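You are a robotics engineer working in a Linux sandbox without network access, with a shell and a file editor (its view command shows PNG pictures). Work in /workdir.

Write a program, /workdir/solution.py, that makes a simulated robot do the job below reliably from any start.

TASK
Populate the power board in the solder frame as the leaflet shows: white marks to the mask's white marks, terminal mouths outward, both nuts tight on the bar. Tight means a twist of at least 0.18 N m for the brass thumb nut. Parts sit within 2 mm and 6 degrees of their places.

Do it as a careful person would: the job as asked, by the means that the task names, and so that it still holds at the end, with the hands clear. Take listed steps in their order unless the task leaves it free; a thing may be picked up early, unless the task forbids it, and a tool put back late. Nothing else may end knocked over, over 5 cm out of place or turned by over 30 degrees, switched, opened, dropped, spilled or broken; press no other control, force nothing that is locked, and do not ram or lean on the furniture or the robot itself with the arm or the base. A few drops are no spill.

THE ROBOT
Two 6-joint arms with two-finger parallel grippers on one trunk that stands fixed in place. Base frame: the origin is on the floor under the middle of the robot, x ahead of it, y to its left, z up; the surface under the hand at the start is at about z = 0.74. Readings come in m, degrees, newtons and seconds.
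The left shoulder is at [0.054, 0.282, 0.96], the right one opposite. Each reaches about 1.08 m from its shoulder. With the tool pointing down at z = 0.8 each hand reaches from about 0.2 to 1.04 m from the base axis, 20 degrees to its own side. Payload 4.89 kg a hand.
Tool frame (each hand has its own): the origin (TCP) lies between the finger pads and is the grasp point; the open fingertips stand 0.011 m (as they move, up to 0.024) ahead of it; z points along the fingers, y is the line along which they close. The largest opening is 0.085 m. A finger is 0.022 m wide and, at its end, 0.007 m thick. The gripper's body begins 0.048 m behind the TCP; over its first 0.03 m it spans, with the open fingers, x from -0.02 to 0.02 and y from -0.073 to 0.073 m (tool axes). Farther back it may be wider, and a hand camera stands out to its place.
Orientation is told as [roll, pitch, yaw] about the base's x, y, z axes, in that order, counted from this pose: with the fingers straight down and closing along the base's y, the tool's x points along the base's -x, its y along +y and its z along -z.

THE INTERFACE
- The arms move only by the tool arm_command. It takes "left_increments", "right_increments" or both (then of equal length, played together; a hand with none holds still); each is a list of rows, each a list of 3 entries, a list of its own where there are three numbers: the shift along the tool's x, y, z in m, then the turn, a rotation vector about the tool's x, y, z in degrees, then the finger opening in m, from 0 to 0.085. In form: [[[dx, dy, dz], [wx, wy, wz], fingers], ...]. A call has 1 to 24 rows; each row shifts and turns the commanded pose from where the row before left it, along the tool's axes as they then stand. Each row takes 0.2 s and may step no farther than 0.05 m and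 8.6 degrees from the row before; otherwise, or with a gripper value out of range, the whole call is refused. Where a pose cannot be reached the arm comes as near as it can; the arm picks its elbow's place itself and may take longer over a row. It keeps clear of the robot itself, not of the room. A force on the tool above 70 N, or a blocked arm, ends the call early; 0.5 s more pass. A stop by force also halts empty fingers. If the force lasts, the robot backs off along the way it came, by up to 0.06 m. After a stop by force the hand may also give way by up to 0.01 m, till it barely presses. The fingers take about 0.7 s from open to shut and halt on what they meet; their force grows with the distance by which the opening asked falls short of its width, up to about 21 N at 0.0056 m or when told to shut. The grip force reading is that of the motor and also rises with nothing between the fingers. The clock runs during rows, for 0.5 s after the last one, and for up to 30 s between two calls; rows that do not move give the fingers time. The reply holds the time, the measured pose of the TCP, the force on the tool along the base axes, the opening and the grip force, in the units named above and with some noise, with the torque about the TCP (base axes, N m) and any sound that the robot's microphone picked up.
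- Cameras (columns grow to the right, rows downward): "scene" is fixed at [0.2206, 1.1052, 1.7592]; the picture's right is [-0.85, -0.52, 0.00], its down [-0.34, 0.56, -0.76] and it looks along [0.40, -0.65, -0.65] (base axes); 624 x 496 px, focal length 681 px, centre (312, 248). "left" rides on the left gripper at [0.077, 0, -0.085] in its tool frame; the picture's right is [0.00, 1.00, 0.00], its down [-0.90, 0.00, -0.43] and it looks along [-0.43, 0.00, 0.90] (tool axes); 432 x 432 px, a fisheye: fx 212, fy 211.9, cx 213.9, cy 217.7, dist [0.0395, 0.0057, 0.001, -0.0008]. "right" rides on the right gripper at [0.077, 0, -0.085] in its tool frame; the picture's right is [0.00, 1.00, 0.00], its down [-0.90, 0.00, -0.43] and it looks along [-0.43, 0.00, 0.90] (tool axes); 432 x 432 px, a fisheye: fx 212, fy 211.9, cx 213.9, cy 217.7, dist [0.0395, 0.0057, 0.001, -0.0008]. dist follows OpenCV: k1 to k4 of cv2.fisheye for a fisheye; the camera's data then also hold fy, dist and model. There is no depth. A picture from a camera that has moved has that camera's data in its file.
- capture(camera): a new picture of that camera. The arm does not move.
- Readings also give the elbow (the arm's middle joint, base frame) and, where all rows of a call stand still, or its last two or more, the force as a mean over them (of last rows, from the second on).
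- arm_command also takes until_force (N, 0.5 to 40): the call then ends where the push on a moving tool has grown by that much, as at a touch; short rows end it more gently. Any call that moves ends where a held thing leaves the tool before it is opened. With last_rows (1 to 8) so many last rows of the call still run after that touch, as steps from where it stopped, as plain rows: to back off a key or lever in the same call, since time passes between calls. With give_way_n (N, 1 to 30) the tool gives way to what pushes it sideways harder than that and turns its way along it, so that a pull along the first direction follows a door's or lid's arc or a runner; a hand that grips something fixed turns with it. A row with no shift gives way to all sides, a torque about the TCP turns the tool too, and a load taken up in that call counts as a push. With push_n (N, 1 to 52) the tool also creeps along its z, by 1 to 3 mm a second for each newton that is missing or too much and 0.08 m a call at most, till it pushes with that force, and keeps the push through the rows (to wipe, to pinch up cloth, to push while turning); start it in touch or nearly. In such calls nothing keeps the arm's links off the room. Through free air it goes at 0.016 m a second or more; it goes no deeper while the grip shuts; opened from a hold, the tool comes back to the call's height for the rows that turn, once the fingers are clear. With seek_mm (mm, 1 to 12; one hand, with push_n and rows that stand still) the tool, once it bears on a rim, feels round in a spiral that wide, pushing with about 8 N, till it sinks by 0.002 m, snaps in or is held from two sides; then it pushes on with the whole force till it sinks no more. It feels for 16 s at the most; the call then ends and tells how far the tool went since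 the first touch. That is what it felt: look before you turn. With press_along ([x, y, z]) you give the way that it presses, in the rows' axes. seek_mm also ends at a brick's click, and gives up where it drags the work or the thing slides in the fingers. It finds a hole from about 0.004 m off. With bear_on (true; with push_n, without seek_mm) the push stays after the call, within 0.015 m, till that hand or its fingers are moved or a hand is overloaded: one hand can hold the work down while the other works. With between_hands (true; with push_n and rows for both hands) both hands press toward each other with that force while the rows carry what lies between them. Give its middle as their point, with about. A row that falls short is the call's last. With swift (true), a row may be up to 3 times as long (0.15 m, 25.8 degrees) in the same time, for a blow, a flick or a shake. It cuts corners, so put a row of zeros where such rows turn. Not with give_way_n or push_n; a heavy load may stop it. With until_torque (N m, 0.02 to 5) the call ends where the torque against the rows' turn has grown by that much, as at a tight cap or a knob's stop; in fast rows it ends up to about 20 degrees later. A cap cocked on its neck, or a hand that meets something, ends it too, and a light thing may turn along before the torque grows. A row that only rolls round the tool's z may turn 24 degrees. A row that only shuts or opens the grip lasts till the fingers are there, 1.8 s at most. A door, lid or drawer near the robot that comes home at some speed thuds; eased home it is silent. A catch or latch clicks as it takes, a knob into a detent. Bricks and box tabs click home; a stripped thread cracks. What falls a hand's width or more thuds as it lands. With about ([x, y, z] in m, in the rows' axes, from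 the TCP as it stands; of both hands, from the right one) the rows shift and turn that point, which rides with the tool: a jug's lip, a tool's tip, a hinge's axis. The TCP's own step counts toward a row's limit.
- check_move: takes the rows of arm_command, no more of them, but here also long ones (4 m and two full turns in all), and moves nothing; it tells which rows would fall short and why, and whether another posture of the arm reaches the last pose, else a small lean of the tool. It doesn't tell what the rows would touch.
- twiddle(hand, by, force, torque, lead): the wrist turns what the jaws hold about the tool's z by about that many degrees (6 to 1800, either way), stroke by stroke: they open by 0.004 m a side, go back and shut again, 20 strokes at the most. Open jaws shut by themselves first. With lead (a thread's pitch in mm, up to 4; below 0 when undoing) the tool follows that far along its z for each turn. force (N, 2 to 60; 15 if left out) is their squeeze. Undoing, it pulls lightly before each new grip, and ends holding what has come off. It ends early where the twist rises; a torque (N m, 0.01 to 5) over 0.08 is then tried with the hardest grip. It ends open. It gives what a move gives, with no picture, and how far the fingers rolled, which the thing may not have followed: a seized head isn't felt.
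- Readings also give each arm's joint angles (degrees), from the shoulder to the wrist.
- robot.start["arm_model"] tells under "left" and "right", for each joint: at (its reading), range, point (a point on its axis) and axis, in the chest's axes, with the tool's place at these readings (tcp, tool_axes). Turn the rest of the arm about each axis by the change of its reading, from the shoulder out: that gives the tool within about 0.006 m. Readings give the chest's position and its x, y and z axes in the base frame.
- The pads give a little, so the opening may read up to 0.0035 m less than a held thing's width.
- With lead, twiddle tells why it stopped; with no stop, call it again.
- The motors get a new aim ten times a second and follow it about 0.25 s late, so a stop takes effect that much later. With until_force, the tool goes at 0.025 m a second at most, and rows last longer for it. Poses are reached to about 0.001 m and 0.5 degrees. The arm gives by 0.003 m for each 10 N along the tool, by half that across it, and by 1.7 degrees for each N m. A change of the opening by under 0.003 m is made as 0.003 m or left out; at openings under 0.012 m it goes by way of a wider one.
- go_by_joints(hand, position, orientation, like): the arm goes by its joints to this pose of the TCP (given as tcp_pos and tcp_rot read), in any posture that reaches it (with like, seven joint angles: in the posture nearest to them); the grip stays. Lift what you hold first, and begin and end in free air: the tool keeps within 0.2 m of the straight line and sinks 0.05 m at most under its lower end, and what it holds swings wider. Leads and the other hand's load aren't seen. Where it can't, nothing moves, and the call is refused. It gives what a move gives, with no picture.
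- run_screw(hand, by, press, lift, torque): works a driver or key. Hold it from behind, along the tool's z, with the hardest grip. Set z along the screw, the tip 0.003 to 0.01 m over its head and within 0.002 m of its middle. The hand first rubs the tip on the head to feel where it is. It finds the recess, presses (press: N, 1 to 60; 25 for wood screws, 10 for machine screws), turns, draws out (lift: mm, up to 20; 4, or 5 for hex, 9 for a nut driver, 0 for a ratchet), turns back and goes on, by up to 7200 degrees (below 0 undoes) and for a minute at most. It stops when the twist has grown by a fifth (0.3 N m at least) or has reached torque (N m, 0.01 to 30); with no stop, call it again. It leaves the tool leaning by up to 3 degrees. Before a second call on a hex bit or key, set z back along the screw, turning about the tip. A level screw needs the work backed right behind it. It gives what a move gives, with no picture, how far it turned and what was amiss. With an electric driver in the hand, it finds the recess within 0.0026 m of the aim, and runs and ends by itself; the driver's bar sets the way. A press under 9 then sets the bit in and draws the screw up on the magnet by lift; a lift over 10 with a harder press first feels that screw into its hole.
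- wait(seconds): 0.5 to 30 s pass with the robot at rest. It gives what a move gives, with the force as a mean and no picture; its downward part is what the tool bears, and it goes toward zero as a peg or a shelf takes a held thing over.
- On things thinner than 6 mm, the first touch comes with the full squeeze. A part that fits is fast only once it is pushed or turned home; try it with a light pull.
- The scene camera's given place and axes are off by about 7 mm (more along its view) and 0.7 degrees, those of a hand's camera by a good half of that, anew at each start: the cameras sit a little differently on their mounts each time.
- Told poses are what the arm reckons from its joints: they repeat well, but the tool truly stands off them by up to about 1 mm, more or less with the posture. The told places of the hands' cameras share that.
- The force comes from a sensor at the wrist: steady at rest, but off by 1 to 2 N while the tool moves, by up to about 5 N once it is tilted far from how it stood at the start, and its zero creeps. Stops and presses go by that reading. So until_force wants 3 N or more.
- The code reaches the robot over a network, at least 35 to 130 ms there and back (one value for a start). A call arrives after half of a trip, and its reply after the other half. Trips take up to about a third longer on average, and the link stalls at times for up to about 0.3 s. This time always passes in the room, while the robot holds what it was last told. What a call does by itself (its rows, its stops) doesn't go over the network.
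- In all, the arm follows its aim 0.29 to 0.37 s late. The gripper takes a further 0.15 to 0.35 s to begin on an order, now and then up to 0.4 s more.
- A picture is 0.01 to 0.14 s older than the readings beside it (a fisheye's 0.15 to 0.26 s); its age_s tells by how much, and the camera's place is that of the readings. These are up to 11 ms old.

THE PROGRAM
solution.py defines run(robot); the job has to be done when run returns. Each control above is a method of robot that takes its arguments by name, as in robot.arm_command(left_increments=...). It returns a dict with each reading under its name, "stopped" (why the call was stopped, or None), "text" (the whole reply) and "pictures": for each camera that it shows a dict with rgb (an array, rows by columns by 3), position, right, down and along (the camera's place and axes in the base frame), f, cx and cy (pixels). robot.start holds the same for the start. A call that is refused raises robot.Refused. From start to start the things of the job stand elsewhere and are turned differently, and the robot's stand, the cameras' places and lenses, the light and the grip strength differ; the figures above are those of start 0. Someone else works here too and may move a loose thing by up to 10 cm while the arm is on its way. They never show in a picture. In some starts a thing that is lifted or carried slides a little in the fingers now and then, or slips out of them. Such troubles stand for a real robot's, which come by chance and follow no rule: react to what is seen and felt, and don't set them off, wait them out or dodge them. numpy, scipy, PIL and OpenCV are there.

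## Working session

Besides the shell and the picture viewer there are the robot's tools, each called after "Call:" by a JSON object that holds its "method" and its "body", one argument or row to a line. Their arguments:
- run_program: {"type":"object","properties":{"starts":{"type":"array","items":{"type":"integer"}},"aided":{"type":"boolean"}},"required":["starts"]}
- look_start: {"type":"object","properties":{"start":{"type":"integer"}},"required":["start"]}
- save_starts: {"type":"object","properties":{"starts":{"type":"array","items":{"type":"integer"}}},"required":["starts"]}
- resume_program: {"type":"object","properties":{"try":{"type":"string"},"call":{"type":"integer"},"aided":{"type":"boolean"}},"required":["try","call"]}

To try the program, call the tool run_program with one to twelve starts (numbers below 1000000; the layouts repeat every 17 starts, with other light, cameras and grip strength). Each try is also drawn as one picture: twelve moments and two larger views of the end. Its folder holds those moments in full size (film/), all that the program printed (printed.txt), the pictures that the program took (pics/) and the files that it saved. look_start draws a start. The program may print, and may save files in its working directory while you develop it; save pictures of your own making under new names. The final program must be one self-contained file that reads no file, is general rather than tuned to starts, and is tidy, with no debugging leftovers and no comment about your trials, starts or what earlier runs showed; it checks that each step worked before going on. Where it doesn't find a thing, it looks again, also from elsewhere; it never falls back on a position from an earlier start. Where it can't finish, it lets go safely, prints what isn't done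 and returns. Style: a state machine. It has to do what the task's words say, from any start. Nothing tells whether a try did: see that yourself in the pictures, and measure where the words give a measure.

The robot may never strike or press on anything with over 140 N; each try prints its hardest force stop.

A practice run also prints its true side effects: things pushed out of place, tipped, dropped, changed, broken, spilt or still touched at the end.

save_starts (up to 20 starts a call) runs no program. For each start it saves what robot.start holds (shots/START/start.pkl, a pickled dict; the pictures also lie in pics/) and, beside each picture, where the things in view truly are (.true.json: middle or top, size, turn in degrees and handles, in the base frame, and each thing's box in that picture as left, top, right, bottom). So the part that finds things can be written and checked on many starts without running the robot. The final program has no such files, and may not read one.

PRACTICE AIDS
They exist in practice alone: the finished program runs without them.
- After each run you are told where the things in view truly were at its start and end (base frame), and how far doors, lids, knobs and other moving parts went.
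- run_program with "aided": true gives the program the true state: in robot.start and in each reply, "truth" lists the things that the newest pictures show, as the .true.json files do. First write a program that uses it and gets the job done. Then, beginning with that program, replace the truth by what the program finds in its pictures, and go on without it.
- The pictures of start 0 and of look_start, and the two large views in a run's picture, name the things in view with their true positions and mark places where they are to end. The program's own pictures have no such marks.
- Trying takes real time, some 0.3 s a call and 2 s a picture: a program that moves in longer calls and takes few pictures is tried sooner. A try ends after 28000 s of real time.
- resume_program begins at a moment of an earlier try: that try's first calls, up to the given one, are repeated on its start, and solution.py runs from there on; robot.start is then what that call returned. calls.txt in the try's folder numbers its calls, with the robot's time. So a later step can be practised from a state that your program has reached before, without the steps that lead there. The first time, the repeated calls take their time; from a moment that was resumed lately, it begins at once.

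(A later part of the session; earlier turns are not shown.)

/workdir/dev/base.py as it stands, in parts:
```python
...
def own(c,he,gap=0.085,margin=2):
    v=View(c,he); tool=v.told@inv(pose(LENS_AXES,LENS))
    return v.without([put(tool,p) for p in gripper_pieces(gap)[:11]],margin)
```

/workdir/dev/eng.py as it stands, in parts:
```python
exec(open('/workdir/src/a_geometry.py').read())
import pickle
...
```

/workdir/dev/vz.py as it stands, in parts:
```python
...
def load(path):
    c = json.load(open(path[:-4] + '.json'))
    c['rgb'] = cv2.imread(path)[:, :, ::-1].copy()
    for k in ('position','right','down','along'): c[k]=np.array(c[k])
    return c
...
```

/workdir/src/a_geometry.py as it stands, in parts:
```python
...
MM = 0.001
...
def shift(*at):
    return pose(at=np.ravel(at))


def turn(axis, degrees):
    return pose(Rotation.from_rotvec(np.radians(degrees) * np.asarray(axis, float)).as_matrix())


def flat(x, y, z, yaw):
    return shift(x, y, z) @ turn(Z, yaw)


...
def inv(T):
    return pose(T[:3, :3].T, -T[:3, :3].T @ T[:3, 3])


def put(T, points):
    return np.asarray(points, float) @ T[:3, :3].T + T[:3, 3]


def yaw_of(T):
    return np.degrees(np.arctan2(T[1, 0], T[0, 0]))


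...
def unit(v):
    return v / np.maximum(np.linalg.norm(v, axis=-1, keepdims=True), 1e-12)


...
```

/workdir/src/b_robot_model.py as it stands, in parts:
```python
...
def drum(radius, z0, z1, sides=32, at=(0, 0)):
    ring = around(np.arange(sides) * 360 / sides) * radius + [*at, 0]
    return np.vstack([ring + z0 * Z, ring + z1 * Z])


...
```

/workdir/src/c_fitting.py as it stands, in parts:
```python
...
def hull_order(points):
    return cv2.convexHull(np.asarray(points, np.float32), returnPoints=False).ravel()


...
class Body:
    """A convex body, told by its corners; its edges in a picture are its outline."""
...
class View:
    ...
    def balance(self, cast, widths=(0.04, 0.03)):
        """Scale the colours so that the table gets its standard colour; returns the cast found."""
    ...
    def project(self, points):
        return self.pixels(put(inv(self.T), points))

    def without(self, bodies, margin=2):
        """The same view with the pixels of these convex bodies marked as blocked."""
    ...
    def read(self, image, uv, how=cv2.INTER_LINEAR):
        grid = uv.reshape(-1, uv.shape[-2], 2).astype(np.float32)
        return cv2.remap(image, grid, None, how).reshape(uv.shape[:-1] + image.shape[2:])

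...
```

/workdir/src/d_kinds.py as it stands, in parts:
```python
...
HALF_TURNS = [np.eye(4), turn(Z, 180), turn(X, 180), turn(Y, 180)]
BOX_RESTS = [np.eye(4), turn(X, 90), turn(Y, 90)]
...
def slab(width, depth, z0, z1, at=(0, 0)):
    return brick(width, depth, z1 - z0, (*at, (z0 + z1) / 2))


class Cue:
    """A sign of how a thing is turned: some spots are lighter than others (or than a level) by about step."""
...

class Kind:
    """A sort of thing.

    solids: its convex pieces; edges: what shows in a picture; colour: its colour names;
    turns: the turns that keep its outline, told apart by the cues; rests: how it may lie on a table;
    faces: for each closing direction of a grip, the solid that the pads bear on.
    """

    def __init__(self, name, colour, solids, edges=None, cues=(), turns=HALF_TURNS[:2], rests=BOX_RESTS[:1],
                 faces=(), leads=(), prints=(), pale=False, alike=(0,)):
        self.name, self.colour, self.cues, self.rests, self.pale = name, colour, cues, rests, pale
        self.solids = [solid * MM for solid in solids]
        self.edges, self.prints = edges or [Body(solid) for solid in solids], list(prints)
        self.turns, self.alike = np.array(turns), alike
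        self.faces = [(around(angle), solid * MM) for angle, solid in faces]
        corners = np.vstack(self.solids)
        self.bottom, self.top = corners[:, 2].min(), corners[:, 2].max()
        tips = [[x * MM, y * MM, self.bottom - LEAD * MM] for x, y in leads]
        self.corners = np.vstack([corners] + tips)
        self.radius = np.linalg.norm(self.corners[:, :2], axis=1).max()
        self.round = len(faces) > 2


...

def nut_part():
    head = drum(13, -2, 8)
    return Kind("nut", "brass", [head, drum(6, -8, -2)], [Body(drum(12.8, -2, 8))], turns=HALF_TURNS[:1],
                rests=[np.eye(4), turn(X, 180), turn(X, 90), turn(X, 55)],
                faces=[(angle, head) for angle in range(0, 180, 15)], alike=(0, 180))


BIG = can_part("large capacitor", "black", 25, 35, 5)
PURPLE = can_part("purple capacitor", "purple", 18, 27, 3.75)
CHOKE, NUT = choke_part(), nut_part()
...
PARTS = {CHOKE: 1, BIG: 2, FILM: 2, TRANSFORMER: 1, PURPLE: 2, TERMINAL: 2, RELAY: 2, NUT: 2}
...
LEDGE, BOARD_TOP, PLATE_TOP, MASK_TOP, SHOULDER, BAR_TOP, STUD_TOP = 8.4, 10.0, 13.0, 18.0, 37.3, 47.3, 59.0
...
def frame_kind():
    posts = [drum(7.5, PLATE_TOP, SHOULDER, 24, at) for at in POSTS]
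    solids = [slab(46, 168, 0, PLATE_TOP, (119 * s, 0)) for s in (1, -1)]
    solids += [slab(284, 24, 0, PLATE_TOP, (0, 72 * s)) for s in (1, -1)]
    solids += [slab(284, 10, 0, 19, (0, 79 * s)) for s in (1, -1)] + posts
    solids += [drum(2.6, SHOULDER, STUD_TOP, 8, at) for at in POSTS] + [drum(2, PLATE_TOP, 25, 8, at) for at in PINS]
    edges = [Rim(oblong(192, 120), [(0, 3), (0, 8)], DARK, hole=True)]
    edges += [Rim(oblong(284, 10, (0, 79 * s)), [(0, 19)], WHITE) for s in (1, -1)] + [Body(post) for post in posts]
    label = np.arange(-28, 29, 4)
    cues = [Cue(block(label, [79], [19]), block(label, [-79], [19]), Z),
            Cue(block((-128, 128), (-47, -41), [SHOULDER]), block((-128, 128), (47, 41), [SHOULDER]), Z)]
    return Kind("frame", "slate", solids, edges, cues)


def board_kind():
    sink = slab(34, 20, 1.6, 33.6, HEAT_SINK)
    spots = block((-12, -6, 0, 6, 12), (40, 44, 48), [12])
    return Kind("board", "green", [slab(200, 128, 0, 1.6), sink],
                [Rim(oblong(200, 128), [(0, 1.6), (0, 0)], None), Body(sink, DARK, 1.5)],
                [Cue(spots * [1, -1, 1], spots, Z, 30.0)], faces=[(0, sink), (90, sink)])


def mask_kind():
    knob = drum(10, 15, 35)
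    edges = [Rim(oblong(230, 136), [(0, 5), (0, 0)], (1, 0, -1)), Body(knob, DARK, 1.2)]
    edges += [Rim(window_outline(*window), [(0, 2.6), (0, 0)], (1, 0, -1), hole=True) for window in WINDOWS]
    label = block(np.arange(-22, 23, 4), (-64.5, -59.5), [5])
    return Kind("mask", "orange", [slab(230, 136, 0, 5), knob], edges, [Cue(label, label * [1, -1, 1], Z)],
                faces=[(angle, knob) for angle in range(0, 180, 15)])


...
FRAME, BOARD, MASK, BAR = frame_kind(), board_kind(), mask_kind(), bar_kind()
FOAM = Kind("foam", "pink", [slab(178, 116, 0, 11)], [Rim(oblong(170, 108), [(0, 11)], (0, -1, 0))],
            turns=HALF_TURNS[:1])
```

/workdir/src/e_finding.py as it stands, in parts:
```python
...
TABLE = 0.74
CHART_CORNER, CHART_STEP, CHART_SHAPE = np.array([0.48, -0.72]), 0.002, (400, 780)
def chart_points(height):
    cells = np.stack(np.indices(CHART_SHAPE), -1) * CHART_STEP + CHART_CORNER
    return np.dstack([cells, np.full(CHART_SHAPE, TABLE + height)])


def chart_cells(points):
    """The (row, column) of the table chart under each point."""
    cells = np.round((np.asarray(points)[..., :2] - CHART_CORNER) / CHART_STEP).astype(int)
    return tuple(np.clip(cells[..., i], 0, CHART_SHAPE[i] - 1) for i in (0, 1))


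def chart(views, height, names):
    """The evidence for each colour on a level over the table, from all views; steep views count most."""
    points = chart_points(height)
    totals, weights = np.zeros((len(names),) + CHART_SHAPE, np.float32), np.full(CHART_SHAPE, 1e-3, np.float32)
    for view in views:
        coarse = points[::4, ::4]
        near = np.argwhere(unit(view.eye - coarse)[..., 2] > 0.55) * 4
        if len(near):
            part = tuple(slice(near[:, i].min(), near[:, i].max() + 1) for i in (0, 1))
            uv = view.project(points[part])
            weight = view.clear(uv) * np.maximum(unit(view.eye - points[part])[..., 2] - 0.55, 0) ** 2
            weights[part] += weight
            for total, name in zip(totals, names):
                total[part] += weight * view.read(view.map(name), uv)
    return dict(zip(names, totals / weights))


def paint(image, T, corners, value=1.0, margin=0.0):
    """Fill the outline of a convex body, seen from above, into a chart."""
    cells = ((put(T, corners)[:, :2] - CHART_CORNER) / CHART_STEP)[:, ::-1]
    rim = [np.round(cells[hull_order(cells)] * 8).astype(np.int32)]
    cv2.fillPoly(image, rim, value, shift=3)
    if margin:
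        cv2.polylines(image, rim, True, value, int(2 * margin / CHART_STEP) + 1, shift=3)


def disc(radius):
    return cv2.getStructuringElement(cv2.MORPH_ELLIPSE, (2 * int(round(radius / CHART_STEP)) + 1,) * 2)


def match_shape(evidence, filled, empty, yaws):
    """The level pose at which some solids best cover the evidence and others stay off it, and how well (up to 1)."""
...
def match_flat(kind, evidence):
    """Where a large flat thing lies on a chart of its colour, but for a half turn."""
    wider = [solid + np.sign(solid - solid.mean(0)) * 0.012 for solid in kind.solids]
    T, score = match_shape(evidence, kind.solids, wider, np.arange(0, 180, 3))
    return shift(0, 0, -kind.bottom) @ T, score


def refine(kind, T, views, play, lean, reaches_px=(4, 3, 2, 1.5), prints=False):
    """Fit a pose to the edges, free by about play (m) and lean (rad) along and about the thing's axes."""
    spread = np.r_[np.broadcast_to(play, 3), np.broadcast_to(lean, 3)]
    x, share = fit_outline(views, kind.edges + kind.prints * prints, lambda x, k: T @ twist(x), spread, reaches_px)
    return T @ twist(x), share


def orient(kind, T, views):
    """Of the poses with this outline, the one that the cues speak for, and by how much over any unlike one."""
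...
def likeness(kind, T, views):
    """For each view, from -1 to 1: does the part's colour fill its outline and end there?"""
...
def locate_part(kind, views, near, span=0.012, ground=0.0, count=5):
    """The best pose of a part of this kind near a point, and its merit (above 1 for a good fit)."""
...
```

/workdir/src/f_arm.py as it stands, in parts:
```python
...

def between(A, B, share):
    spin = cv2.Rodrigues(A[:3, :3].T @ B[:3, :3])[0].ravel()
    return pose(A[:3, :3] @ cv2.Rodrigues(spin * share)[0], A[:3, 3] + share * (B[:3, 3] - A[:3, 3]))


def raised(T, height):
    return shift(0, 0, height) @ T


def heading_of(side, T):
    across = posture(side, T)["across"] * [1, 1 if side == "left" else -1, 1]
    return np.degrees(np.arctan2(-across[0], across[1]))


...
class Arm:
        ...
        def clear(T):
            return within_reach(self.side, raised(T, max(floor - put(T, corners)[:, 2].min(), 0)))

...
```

```bash
cd /workdir; python - <<'E'
s=open('src/d_kinds.py').read()
old=s[s.index('class Kind:'):s.index('        self.solids = [solid')]
new='''class Kind:
    """A sort of thing.

    solids: its convex pieces, with their shades; edges: what shows in a picture; colour: its colour names;
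    turns: the turns that keep its outline, told apart by the cues; rests: how it may lie on a table;
    faces: for each closing direction of a grip, the solid that the pads bear on;
    alike: the turns about its upright axis that make no difference.
    """

    def __init__(self, name, colour, solids, edges=None, cues=(), turns=HALF_TURNS[:2], rests=BOX_RESTS[:1],
                 faces=(), leads=(), prints=(), pale=False, alike=(0,), shades=None):
        self.name, self.colour, self.cues, self.rests, self.pale = name, colour, cues, rests, pale
        self.shades = shades or [colour.split()[0]] * len(solids)
'''
s=s.replace(old,new)
old=s[s.index('def nut_part'):s.index('BIG = can_part')]
new='''def nut_part():
    head = drum(13, -5, 5)
    cues = [Cue(drum(4.6, z, z, 4), [[0, 0, z]], np.sign(z) * Z, 1.0, "brass") for z in (5, -11)]
    return Kind("nut", "brass", [head, drum(6, -11, -5)], [Body(drum(12.8, -5, 5))], cues, HALF_TURNS[::2],
                [np.eye(4), turn(X, 90), turn(X, 55)], [(angle, head) for angle in range(0, 180, 30)],
                alike=range(0, 360, 30))


'''
s=s.replace(old,new)
s=s.replace('''    return Kind("frame", "slate", solids, edges, cues)''','''    return Kind("frame", "slate", solids, edges, cues, shades=["black"] * 4 + ["grey"] * 8)''')
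s=s.replace('''faces=[(0, sink), (90, sink)])''','''faces=[(0, sink)], shades=["green", "black"])''')
s=s.replace('''faces=[(angle, knob) for angle in range(0, 180, 15)])''','''faces=[(angle, knob) for angle in range(0, 180, 15)], shades=["orange", "black"])''')
s=s.rstrip()+'''
LEAFLET_WIDTH, LEAFLET_HEIGHT, LEAFLET_RUN = 427, 260, 150
'''
open('src/d_kinds.py','w').write(s)

s=open('src/e_finding.py').read()
old=s[s.index('def chart(views'):s.index('def paint')]
new='''def chart(views, height, colour):
    """The evidence for a colour at some height over the table, from all views; steep views count most."""
    points = chart_points(height)
    total, weights = np.zeros(CHART_SHAPE, np.float32), np.full(CHART_SHAPE, 2e-3, np.float32)
    for view in views:
        near = np.argwhere(unit(view.eye - points[::4, ::4])[..., 2] > 0.55) * 4
        if len(near):
            part = tuple(slice(near[:, i].min(), near[:, i].max() + 1) for i in (0, 1))
            uv = view.project(points[part])
            weight = view.clear(uv) * np.maximum(unit(view.eye - points[part])[..., 2] - 0.55, 0) ** 2
            weights[part] += weight
            total[part] += weight * view.read(view.map(colour), uv)
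    return total / weights


'''
s=s.replace(old,new)
s=s.replace("    return np.dstack([cells, np.full(CHART_SHAPE, TABLE + height)])","    return np.dstack([cells, np.zeros(CHART_SHAPE) + TABLE + height])")
open('src/e_finding.py','w').write(s)
E
cat > src/f_world.py <<'E'


# ---------------------------------------------------------------- what is known of the table

ROUGH, FINE, SEATED = 4 * MM, 0.8 * MM, 0.2 * MM
LARGE = {FRAME: 1, BOARD: 1, MASK: 1, BAR: 1, FOAM: 2}


class Thing:
    """One thing on the table; doubt is how far off its pose may be."""

    def __init__(self, kind, T, doubt=ROUGH):
        self.kind, self.T, self.doubt = kind, T, doubt
        self.placed = False
        self.failures = 0

    @property
    def at(self):
        return self.T[:3, 3]

    def bodies(self):
        return [put(self.T, solid) for solid in self.kind.solids]

    def distance(self, point):
        """How far its outline, seen from above, is from a point (below 0 inside)."""
        rim = put(self.T, self.kind.corners)[:, :2].astype(np.float32)
        return -cv2.pointPolygonTest(rim[hull_order(rim)], tuple(np.float64(point[:2])), True)


def level(T, height):
    return flat(T[0, 3], T[1, 3], TABLE + height, yaw_of(T))


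def views_of(point, views, count=4):
    """The nearest views that show this point."""
    shown = [view for view in views if view.clear(view.project(np.array([point])))[0]
             and unit(point - view.eye) @ view.T[:3, 2] > 0.6]
    return sorted(shown, key=lambda view: np.linalg.norm(view.eye - point))[:count]


class World:
    def __init__(self):
        self.things = []
        self.table = np.ones(CHART_SHAPE, np.uint8)
        self.leaflet = shift(9, 0, 0)

    def all(self, kind):
        return [thing for thing in self.things if thing.kind is kind]

    def loose_parts(self):
        return [thing for thing in self.things if thing.kind in PARTS and not thing.placed]

    def heights(self, things):
        """A chart of the height of these things' tops."""
        image = np.zeros(CHART_SHAPE, np.float32)
        for body in sorted((body for thing in things for body in thing.bodies()), key=lambda body: body[:, 2].max()):
            paint(image, np.eye(4), body, float(body[:, 2].max() - TABLE))
        return image

    def ground(self):
        """A chart of the height of the plates that a part may lie on."""
        image = self.heights([thing for thing in self.things if thing.kind in LARGE])
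        return cv2.morphologyEx(np.minimum(image, MASK_TOP * MM), cv2.MORPH_OPEN, disc(0.006))

    def leaflet_room(self, points):
        """How far points are from the leaning leaflet."""
        p = put(inv(self.leaflet), points)
        return np.maximum.reduce([abs(p[..., 0]) - LEAFLET_WIDTH * MM / 2, p[..., 2] - LEAFLET_HEIGHT * MM,
                                  p[..., 2] * LEAFLET_RUN / LEAFLET_HEIGHT - p[..., 1]])

    def unhidden(self, views, point, skip=None):
        """The views, with all that may stand between the camera and a small thing at this point marked as blocked."""
        walls = []
        for thing in self.things:
            if thing is not skip and thing.distance(point) < 0.07:
                for body in thing.bodies():
                    planes = ConvexHull(body).equations
                    walls.append((body, planes[np.argmax(planes @ [*point, 1])]))
        return [view.without([body for body, wall in walls if wall @ [*view.eye, 1] < 0]) for view in views]

    def uncovered(self, views, large):
        """The views, with all that stands higher than a large thing's plate marked as blocked."""
        plate = large.bodies()[0][:, 2].max()
        bodies = [body for thing in self.things if thing is not large and large.distance(thing.at) < 0.05
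                  for body in thing.bodies() if body[:, 2].max() > plate]
        return [view.without(bodies) for view in views]

    def map_table(self, views):
        """Find the table's top and the foot of the leaflet."""
        bare = cv2.morphologyEx((chart(views, 0.0, "table") > 0).astype(np.uint8), cv2.MORPH_OPEN, disc(0.002))
        _, labels, stats, _ = cv2.connectedComponentsWithStats(cv2.morphologyEx(bare, cv2.MORPH_CLOSE, disc(0.006)))
        top = labels == 1 + np.argmax(stats[1:, cv2.CC_STAT_AREA])
        self.table = cv2.fillConvexPoly(np.zeros_like(bare), cv2.convexHull(cv2.findNonZero(bare * top)), 1)
        white = np.where(self.table, chart(views, 0.0, "white"), -1).astype(np.float32)
        T, score = match_shape(white, [slab(LEAFLET_WIDTH, 24, 0, 1, (0, 12)) * MM],
                               [slab(LEAFLET_WIDTH + 50, 36, 0, 1, (0, 6)) * MM], np.arange(-130, -49, 2))
        if score > 0.25:
            self.leaflet = T

    def open_table(self):
        """The cells of the chart that are table top in front of the leaflet."""
        return (self.table > 0) & (self.leaflet_room(chart_points(0.0)) > 0.002)

    def fit_large(self, thing, views, rough=False):
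        """Fit a large thing that lies level; returns the share of its edges that agree."""
        views = self.uncovered(views, thing)
        play, reaches_px = (0.005, (8, 5, 3, 2, 1.5)) if rough else (0.002, (4, 3, 2, 1.5))
        T, share = refine(thing.kind, thing.T, views, (play, play, 0.0005), (0.003, 0.003, 0.03), reaches_px)
        if share > 0.45:
            thing.T = T
        return share

    def find_large(self, kind, views, height=0.0):
        """Look for the things of a large kind on the whole table."""
        self.things = [thing for thing in self.things if thing.kind is not kind]
        evidence = chart(views, height + kind.solids[0][:, 2].max() - kind.bottom, kind.colour)
        evidence = np.where(self.open_table(), evidence, -1).astype(np.float32)
        for _ in range(LARGE[kind]):
            T, score = match_flat(kind, evidence)
            if score < 0.25:
                break
            paint(evidence, T, kind.corners, -1.0)
            near = views_of(T[:3, 3], views) or views
            rivals = [Thing(kind, raised(T, height) @ half) for half in kind.turns]
            shares = [self.fit_large(thing, near, True) for thing in rivals]
            thing = rivals[int(np.argmax(shares))]
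            thing.T = orient(kind, thing.T, near)[0]
            self.things.append(thing)

    def fit_part(self, thing, views):
        """Refit a part where it was last seen; False if the pictures do not all show it there."""
        views = self.unhidden(views_of(thing.at, views, 5), thing.at, thing)
        if not views:
            return True
        T, share = refine(thing.kind, thing.T, views, thing.doubt + MM, 60 * thing.doubt, (3, 2, 1.5))
        if share < 0.55 or likeness(thing.kind, T, views).min() < 0.15:
            return False
        thing.T = T
        return True

    def identify(self, colour, point, views, doubt):
        """The part of this colour that best explains what shows near a point, or None."""
        views = self.unhidden(views_of(point, views), point)
        if len(views) < 2:
            return None
        ground = float(cv2.dilate(self.ground(), disc(0.016))[chart_cells(point)])
        fits = [(*locate_part(kind, views, point, ground=ground), kind) for kind in PARTS if kind.shades[0] == colour]
        T, merit, kind = max(fits, key=lambda fit: fit[1])
        thing = Thing(kind, T, doubt)
        thing.T, thing.margin = orient(kind, T, views)
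        if kind.prints:
            thing.T = refine(kind, thing.T, views, MM, 0.05, (2, 1.5), prints=True)[0]
        thing.merit = merit
        return thing

    def spots(self, views, centre, radius):
        """(colour, point) of each patch within the radius that has a part's colour and no known cause."""
        ground, found = self.ground(), []
        points = chart_points(ground + 0.008)
        area = self.open_table() & (np.linalg.norm(points[..., :2] - centre[:2], axis=2) < radius)
        near = [thing for thing in self.things if thing.distance(centre) < radius + 0.05]
        for colour in dict.fromkeys(kind.colour for kind in PARTS):
            known = [body for thing in near for body, shade in zip(thing.bodies(), thing.kind.shades)
                     if thing.kind in PARTS or shade in colour.split()]
            evidence = chart([view.without(known, 3) for view in views], ground + 0.008, colour)
            patch = (evidence > 0) & area
            smooth = cv2.GaussianBlur(patch.astype(np.float32), (0, 0), 2.8)
            wide = cv2.blur(patch.astype(np.float32), (35, 35))
            peaks = (smooth > 0.45) & (smooth >= cv2.dilate(smooth, disc(0.014))) & (wide < 0.4)
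            found += [(smooth[tuple(cell)], colour.split()[0], points[tuple(cell)]) for cell in np.argwhere(peaks)]
        return [(colour, point) for _, colour, point in sorted(found, key=lambda item: -item[0])]
E
python - <<'E'
s=open('/workdir/src/f_arm.py').read()
i=s.index('def between'); j=s.index('def heading_of')
g=open('/workdir/src/a_geometry.py').read()
g=g.replace('def yaw_of',s[i:j]+'def yaw_of'); open('/workdir/src/a_geometry.py','w').write(g)
open('/workdir/src/g_arm.py','w').write(s[:i]+s[j:])
import os; os.remove('/workdir/src/f_arm.py')
E
cat > dev/t6.py <<'E'
exec(open('/workdir/dev/base.py').read())
C=pickle.load(open('dev/cal012.pkl','rb')); ims=[]
for S in (0,1,2):
    P,TR=pickle.load(open(f'runs/012_start{S}/survey.pkl','rb'))
    V=[own(c,C[S,c['side']][0]) for c in P]
    for v,c in zip(V,P): v.balance(C[S,c['side']][2])
    sv=[v for v,c in zip(V,P) if c['tag']=='survey']
    W=World(); t0=time.time(); W.map_table(sv); print('leaflet',W.leaflet[:3,3],yaw_of(W.leaflet),'t %.1f'%(time.time()-t0))
    for k in LARGE:
        t0=time.time(); W.find_large(k,sv)
        for t in W.all(k): print(k.name,t.at,'%.1f'%yaw_of(t.T),'share %.2f'%W.fit_large(t,views_of(t.at,sv)),'margin %.1f'%orient(k,t.T,views_of(t.at,sv))[1],'t %.1f'%(time.time()-t0),[(u['centre'],u['yaw']) for u in TR if u['name'].endswith(k.name)])
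    t0=time.time(); sp=W.spots(V,np.array([.8,0,0]),9); print('spots t',time.time()-t0)
    done=[]
    for col,p in sp:
        if any(np.linalg.norm(p-q)<.012 and c==col for c,q in done): continue
        done.append((col,p))
        t0=time.time(); t=W.identify(col,p,V,ROUGH); u=min(TR,key=lambda u:np.linalg.norm(np.array(u['centre'])-p))
        print(' ',col,p[:2],t and (t.kind.name,'m %.2f o %.1f'%(t.merit,t.margin),t.at),'t %.1f'%(time.time()-t0),'|',u['name'],round(np.linalg.norm(np.array(u['centre'])-p)*1000))
E
python dev/t6.py
```

```text
leaflet [1.061 0.021 0.74 ] -89.99999999999999 t 2.2
frame [0.896 0.1   0.74 ] -89.9 share 0.76 margin 1.5 t 2.8 [([0.895, 0.1, 0.769], -90.0)]
board [0.962 0.515 0.741] -155.2 share 0.87 margin 0.9 t 3.0 [([0.962, 0.515, 0.757], -155.0)]
mask [ 0.94  -0.222  0.742] -90.6 share 0.72 margin 1.1 t 2.8 [([0.94, -0.222, 0.757], -91.0)]
bar [0.753 0.111 0.745] 89.0 share 0.73 margin 9.0 t 1.9 [([0.752, 0.111, 0.747], -91.0)]
foam [ 0.77  -0.191  0.742] 90.0 share 0.70 margin 9.0 t 4.5 []
foam [0.771 0.39  0.741] 90.1 share 0.81 margin 9.0 t 4.6 []
spots t 7.296936273574829
  black [ 1.19  -0.454] ('relay', 'm 1.17 o 0.0', array([ 1.183, -0.448,  0.751])) t 5.9 | brown placement mask 341
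  grey [0.944 0.226] ('terminal', 'm 0.80 o 0.1', array([0.953, 0.229, 0.754])) t 1.9 | large black capacitor 85
  blue [0.774 0.28 ] ('transformer', 'm 1.27 o 0.2', array([0.778, 0.278, 0.762])) t 1.4 | blue transformer 8
  red [0.688 0.494] ('film capacitor', 'm 1.69 o 0.8', array([0.689, 0.495, 0.746])) t 1.1 | red film capacitor 3
  black [ 0.858 -0.134] ('large capacitor', 'm 1.36 o 0.4', array([ 0.857, -0.141,  0.756])) t 6.0 | large black capacitor 10
  black [ 1.188 -0.342] ('relay', 'm 1.02 o 0.0', array([ 1.183, -0.351,  0.751])) t 4.9 | brown placement mask 276
  brass [ 0.77 -0.07] ('nut', 'm 1.74 o 0.2', array([ 0.77 , -0.069,  0.752])) t 1.6 | brass thumb nut 1
  grey [ 0.72  -0.346] ('terminal', 'm 1.28 o 0.5', array([ 0.72 , -0.343,  0.751])) t 0.9 | grey terminal block 5
  brass [0.708 0.234] ('nut', 'm 1.82 o 0.8', array([0.708, 0.234, 0.751])) t 0.7 | grey terminal block 67
  red [ 0.692 -0.09 ] ('film capacitor', 'm 1.78 o 1.2', array([ 0.691, -0.09 ,  0.747])) t 0.9 | red film capacitor 4
  grey [ 0.886 -0.024] ('terminal', 'm 0.26 o 0.0', array([ 0.888, -0.032,  0.75 ])) t 1.6 | large black capacitor 120
  grey [1.034 0.23 ] ('terminal', 'm 1.11 o 0.4', array([1.029, 0.228, 0.758])) t 1.1 | large black capacitor 13
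  grey [0.694 0.17 ] ('terminal', 'm 1.42 o 0.5', array([0.694, 0.169, 0.752])) t 1.2 | grey terminal block 2
  grey [ 0.84 -0.01] ('terminal', 'm 0.71 o 0.2', array([ 0.848, -0.022,  0.773])) t 1.9 | brass thumb nut 92
  black [ 0.686 -0.014] ('choke', 'm 1.47 o 9.0', array([ 0.686, -0.015,  0.761])) t 4.7 | upright copper choke 9
  black [0.782 0.526] ('relay', 'm 1.59 o 0.6', array([0.78 , 0.521, 0.756])) t 4.4 | black relay 7
  black [1.032 0.212] ('large capacitor', 'm 1.31 o 0.6', array([1.028, 0.223, 0.754])) t 5.1 | large black capacitor 10
  purple [0.714 0.146] ('purple capacitor', 'm 1.38 o 0.4', array([0.715, 0.144, 0.75 ])) t 1.1 | purple capacitor 4
  purple [1.008 0.13 ] ('purple capacitor', 'm 1.44 o 0.3', array([1.005, 0.132, 0.748])) t 0.7 | purple capacitor 2
  grey [0.834 0.228] ('terminal', 'm 0.52 o 0.2', array([0.841, 0.223, 0.761])) t 2.2 | blue transformer 80
  black [ 0.674 -0.204] ('relay', 'm 1.48 o 0.4', array([ 0.674, -0.203,  0.757])) t 3.7 | black relay 5
  grey [ 0.922 -0.032] ('terminal', 'm 0.33 o 0.0', array([ 0.925, -0.035,  0.755])) t 1.5 | large black capacitor 128
  grey [ 0.674 -0.2  ] ('terminal', 'm 0.69 o 0.2', array([ 0.673, -0.205,  0.76 ])) t 0.7 | black relay 6
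  black [0.988 0.134] ('relay', 'm 0.67 o 0.0', array([0.985, 0.131, 0.749])) t 6.6 | purple capacitor 18
  black [0.96  0.512] ('choke', 'm 0.83 o 9.0', array([0.969, 0.513, 0.758])) t 3.9 | bare power board 7
  grey [ 0.86  -0.146] ('terminal', 'm 0.78 o 0.4', array([ 0.858, -0.144,  0.759])) t 1.1 | large black capacitor 11
leaflet [1.045 0.109 0.74 ] -80.0 t 1.7
frame [0.842 0.171 0.74 ] -84.9 share 0.86 margin 1.6 t 2.2 [([0.842, 0.17, 0.769], -85.0)]
board [0.939 0.483 0.74 ] -98.4 share 0.88 margin 1.0 t 2.2 [([0.939, 0.482, 0.757], -98.0)]
mask [ 0.906 -0.154  0.743] -90.0 share 0.71 margin 0.9 t 2.0 [([0.905, -0.154, 0.757], -90.0)]
bar [0.714 0.143 0.744] 89.1 share 0.86 margin 9.0 t 1.6 [([0.714, 0.143, 0.747], -91.0)]
foam [ 0.721 -0.141  0.74 ] 89.8 share 0.66 margin 9.0 t 3.4 []
foam [0.741 0.453 0.741] 88.9 share 0.71 margin 9.0 t 3.5 []
spots t 6.1902079582214355
  blue [0.642 0.328] ('transformer', 'm 1.56 o 0.5', array([0.644, 0.328, 0.758])) t 1.1 | blue transformer 8
  black [0.698 0.348] ('relay', 'm 1.46 o 0.3', array([0.698, 0.346, 0.747])) t 3.6 | black relay 2
  black [ 1.144 -0.332] ('relay', 'm 0.92 o 0.1', array([ 1.144, -0.343,  0.748])) t 5.1 | brown placement mask 298
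  red [0.658 0.192] ('film capacitor', 'm 1.62 o 1.5', array([0.658, 0.192, 0.748])) t 0.9 | red film capacitor 3
  grey [ 0.692 -0.008] ('terminal', 'm 1.21 o 0.2', array([ 0.693, -0.005,  0.756])) t 1.0 | grey terminal block 2
  red [ 0.612 -0.176] ('film capacitor', 'm 1.77 o 0.9', array([ 0.611, -0.176,  0.748])) t 0.8 | red film capacitor 2
  grey [0.796 0.056] ('terminal', 'm 0.68 o 0.2', array([0.804, 0.044, 0.771])) t 2.5 | blue hold-down bar 120
  grey [0.632 0.414] ('terminal', 'm 1.68 o 0.4', array([0.633, 0.414, 0.748])) t 0.8 | grey terminal block 1
  grey [0.772 0.276] ('terminal', 'm 0.63 o 0.2', array([0.78 , 0.288, 0.77 ])) t 2.1 | black relay 102
  grey [0.698 0.35 ] ('terminal', 'm 1.36 o 0.0', array([0.699, 0.346, 0.753])) t 1.6 | black relay 4
  brass [ 0.63 -0.01] ('nut', 'm 1.67 o 0.2', array([ 0.631, -0.011,  0.752])) t 0.7 | grey terminal block 60
  brass [0.628 0.266] ('nut', 'm 1.60 o 0.5', array([0.627, 0.266, 0.75 ])) t 1.0 | brass thumb nut 1
  black [0.614 0.518] ('large capacitor', 'm 1.14 o 0.3', array([0.604, 0.515, 0.753])) t 4.9 | large black capacitor 10
  black [0.668 0.142] ('large capacitor', 'm 1.35 o 0.9', array([0.664, 0.135, 0.755])) t 6.2 | large black capacitor 10
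  black [ 0.62  -0.244] ('choke', 'm 1.37 o 9.0', array([ 0.62 , -0.243,  0.762])) t 5.1 | upright copper choke 9
  purple [0.8  0.62] ('purple capacitor', 'm 1.51 o 0.6', array([0.799, 0.62 , 0.749])) t 0.8 | purple capacitor 2
  purple [ 0.804 -0.3  ] ('purple capacitor', 'm 1.31 o 0.7', array([ 0.803, -0.299,  0.75 ])) t 0.9 | purple capacitor 2
  grey [0.596 0.514] ('terminal', 'm 1.04 o 0.0', array([0.597, 0.516, 0.755])) t 1.2 | large black capacitor 11
  black [0.646 0.066] ('relay', 'm 1.54 o 0.9', array([0.648, 0.067, 0.757])) t 5.5 | black relay 5
  grey [0.644 0.068] ('terminal', 'm 1.07 o 0.1', array([0.645, 0.067, 0.757])) t 1.3 | black relay 6
  grey [0.906 0.07 ] ('terminal', 'm 0.45 o 0.2', array([0.906, 0.066, 0.755])) t 2.1 | solder frame 119
  grey [0.658 0.132] ('terminal', 'm 0.80 o 0.3', array([0.662, 0.131, 0.757])) t 1.1 | large black capacitor 7
  brass [0.764 0.17 ] ('nut', 'm 0.70 o 0.1', array([0.765, 0.157, 0.756])) t 1.9 | blue hold-down bar 60
leaflet [1.037 0.149 0.74 ] -86.0 t 2.1
frame [0.87  0.119 0.741] -99.8 share 0.75 margin 1.8 t 2.8 [([0.87, 0.119, 0.769], -100.0)]
board [0.899 0.468 0.741] 93.4 share 0.66 margin 1.1 t 2.9 [([0.9, 0.469, 0.757], 93.0)]
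mask [ 0.975 -0.286  0.74 ] 116.9 share 0.70 margin 0.9 t 2.1 [([0.975, -0.286, 0.757], 117.0)]
bar [0.74  0.117 0.744] 89.4 share 0.64 margin 9.0 t 1.7 [([0.739, 0.117, 0.747], -91.0)]
foam [0.72  0.39  0.741] 90.3 share 0.65 margin 9.0 t 4.5 []
foam [ 0.72  -0.191  0.74 ] 90.1 share 0.66 margin 9.0 t 4.5 []
spots t 5.145635366439819
  blue [0.646 0.25 ] ('transformer', 'm 1.45 o 0.8', array([0.648, 0.248, 0.759])) t 0.8 | blue transformer 8
  black [ 1.134 -0.41 ] ('relay', 'm 1.13 o 0.0', array([ 1.12 , -0.417,  0.755])) t 3.6 | brown placement mask 202
  grey [0.832 0.238] ('terminal', 'm 0.66 o 0.1', array([0.842, 0.23 , 0.764])) t 1.6 | purple capacitor 111
  grey [0.876 0.466] ('terminal', 'm 0.58 o 0.0', array([0.867, 0.453, 0.764])) t 1.8 | bare power board 25
  grey [0.792 0.02 ] ('terminal', 'm 0.61 o 0.2', array([0.795, 0.013, 0.768])) t 1.6 | red film capacitor 88
  brass [0.648 0.144] ('nut', 'm 1.86 o 0.5', array([0.648, 0.143, 0.75 ])) t 0.5 | upright copper choke 75
  red [ 0.748 -0.054] ('film capacitor', 'm 1.80 o 0.9', array([ 0.748, -0.054,  0.746])) t 0.7 | red film capacitor 3
  red [0.708 0.052] ('film capacitor', 'm 1.70 o 0.7', array([0.707, 0.053, 0.745])) t 0.8 | red film capacitor 4
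  grey [ 0.804 -0.208] ('terminal', 'm 1.44 o 0.1', array([ 0.805, -0.209,  0.747])) t 0.7 | grey terminal block 2
  grey [0.68  0.516] ('terminal', 'm 1.58 o 0.5', array([0.679, 0.517, 0.751])) t 0.9 | grey terminal block 2
  brass [ 0.624 -0.266] ('nut', 'm 1.68 o 0.0', array([ 0.624, -0.266,  0.75 ])) t 0.5 | large black capacitor 112
  black [ 0.616 -0.152] ('large capacitor', 'm 1.42 o 0.5', array([ 0.608, -0.157,  0.752])) t 2.7 | large black capacitor 9
  grey [ 0.6  -0.16] ('terminal', 'm 0.92 o 0.1', array([ 0.601, -0.157,  0.76 ])) t 0.7 | large black capacitor 11
  grey [0.606 0.318] ('terminal', 'm 1.14 o 0.1', array([0.607, 0.32 , 0.75 ])) t 0.6 | large black capacitor 10
  purple [0.724 0.26 ] ('purple capacitor', 'm 1.57 o 0.1', array([0.725, 0.26 , 0.75 ])) t 0.7 | purple capacitor 1
  black [0.642 0.07 ] ('choke', 'm 1.31 o 9.0', array([0.64 , 0.07 , 0.759])) t 3.1 | upright copper choke 9
  black [0.784 0.51 ] ('relay', 'm 1.07 o 0.4', array([0.779, 0.506, 0.754])) t 3.0 | black relay 8
  black [0.622 0.326] ('large capacitor', 'm 1.26 o 0.3', array([0.612, 0.32 , 0.753])) t 3.5 | large black capacitor 11
  purple [ 0.762 -0.302] ('purple capacitor', 'm 1.36 o 0.3', array([ 0.762, -0.301,  0.748])) t 0.5 | purple capacitor 1
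  black [ 0.704 -0.384] ('relay', 'm 1.57 o 0.5', array([ 0.703, -0.383,  0.754])) t 2.8 | black relay 5
  grey [0.812 0.194] ('terminal', 'm 0.74 o 0.1', array([0.805, 0.184, 0.748])) t 1.8 | solder frame 95
  grey [ 0.704 -0.376] ('terminal', 'm 0.89 o 0.2', array([ 0.705, -0.384,  0.756])) t 0.6 | black relay 9
  grey [0.798 0.1  ] ('terminal', 'm 0.60 o 0.1', array([0.79 , 0.087, 0.745])) t 2.2 | blue hold-down bar 63
  grey [0.792 0.066] ('terminal', 'm 0.63 o 0.0', array([0.785, 0.061, 0.748])) t 2.1 | blue hold-down bar 75
  grey [0.922 0.056] ('terminal', 'm 0.76 o 0.0', array([0.921, 0.043, 0.768])) t 1.7 | solder frame 82
  black [ 0.764 -0.286] ('relay', 'm 0.51 o 0.2', array([ 0.762, -0.279,  0.75 ])) t 6.0 | purple capacitor 16
  grey [0.802 0.132] ('terminal', 'm 0.81 o 0.0', array([0.798, 0.123, 0.749])) t 2.1 | blue hold-down bar 67
```

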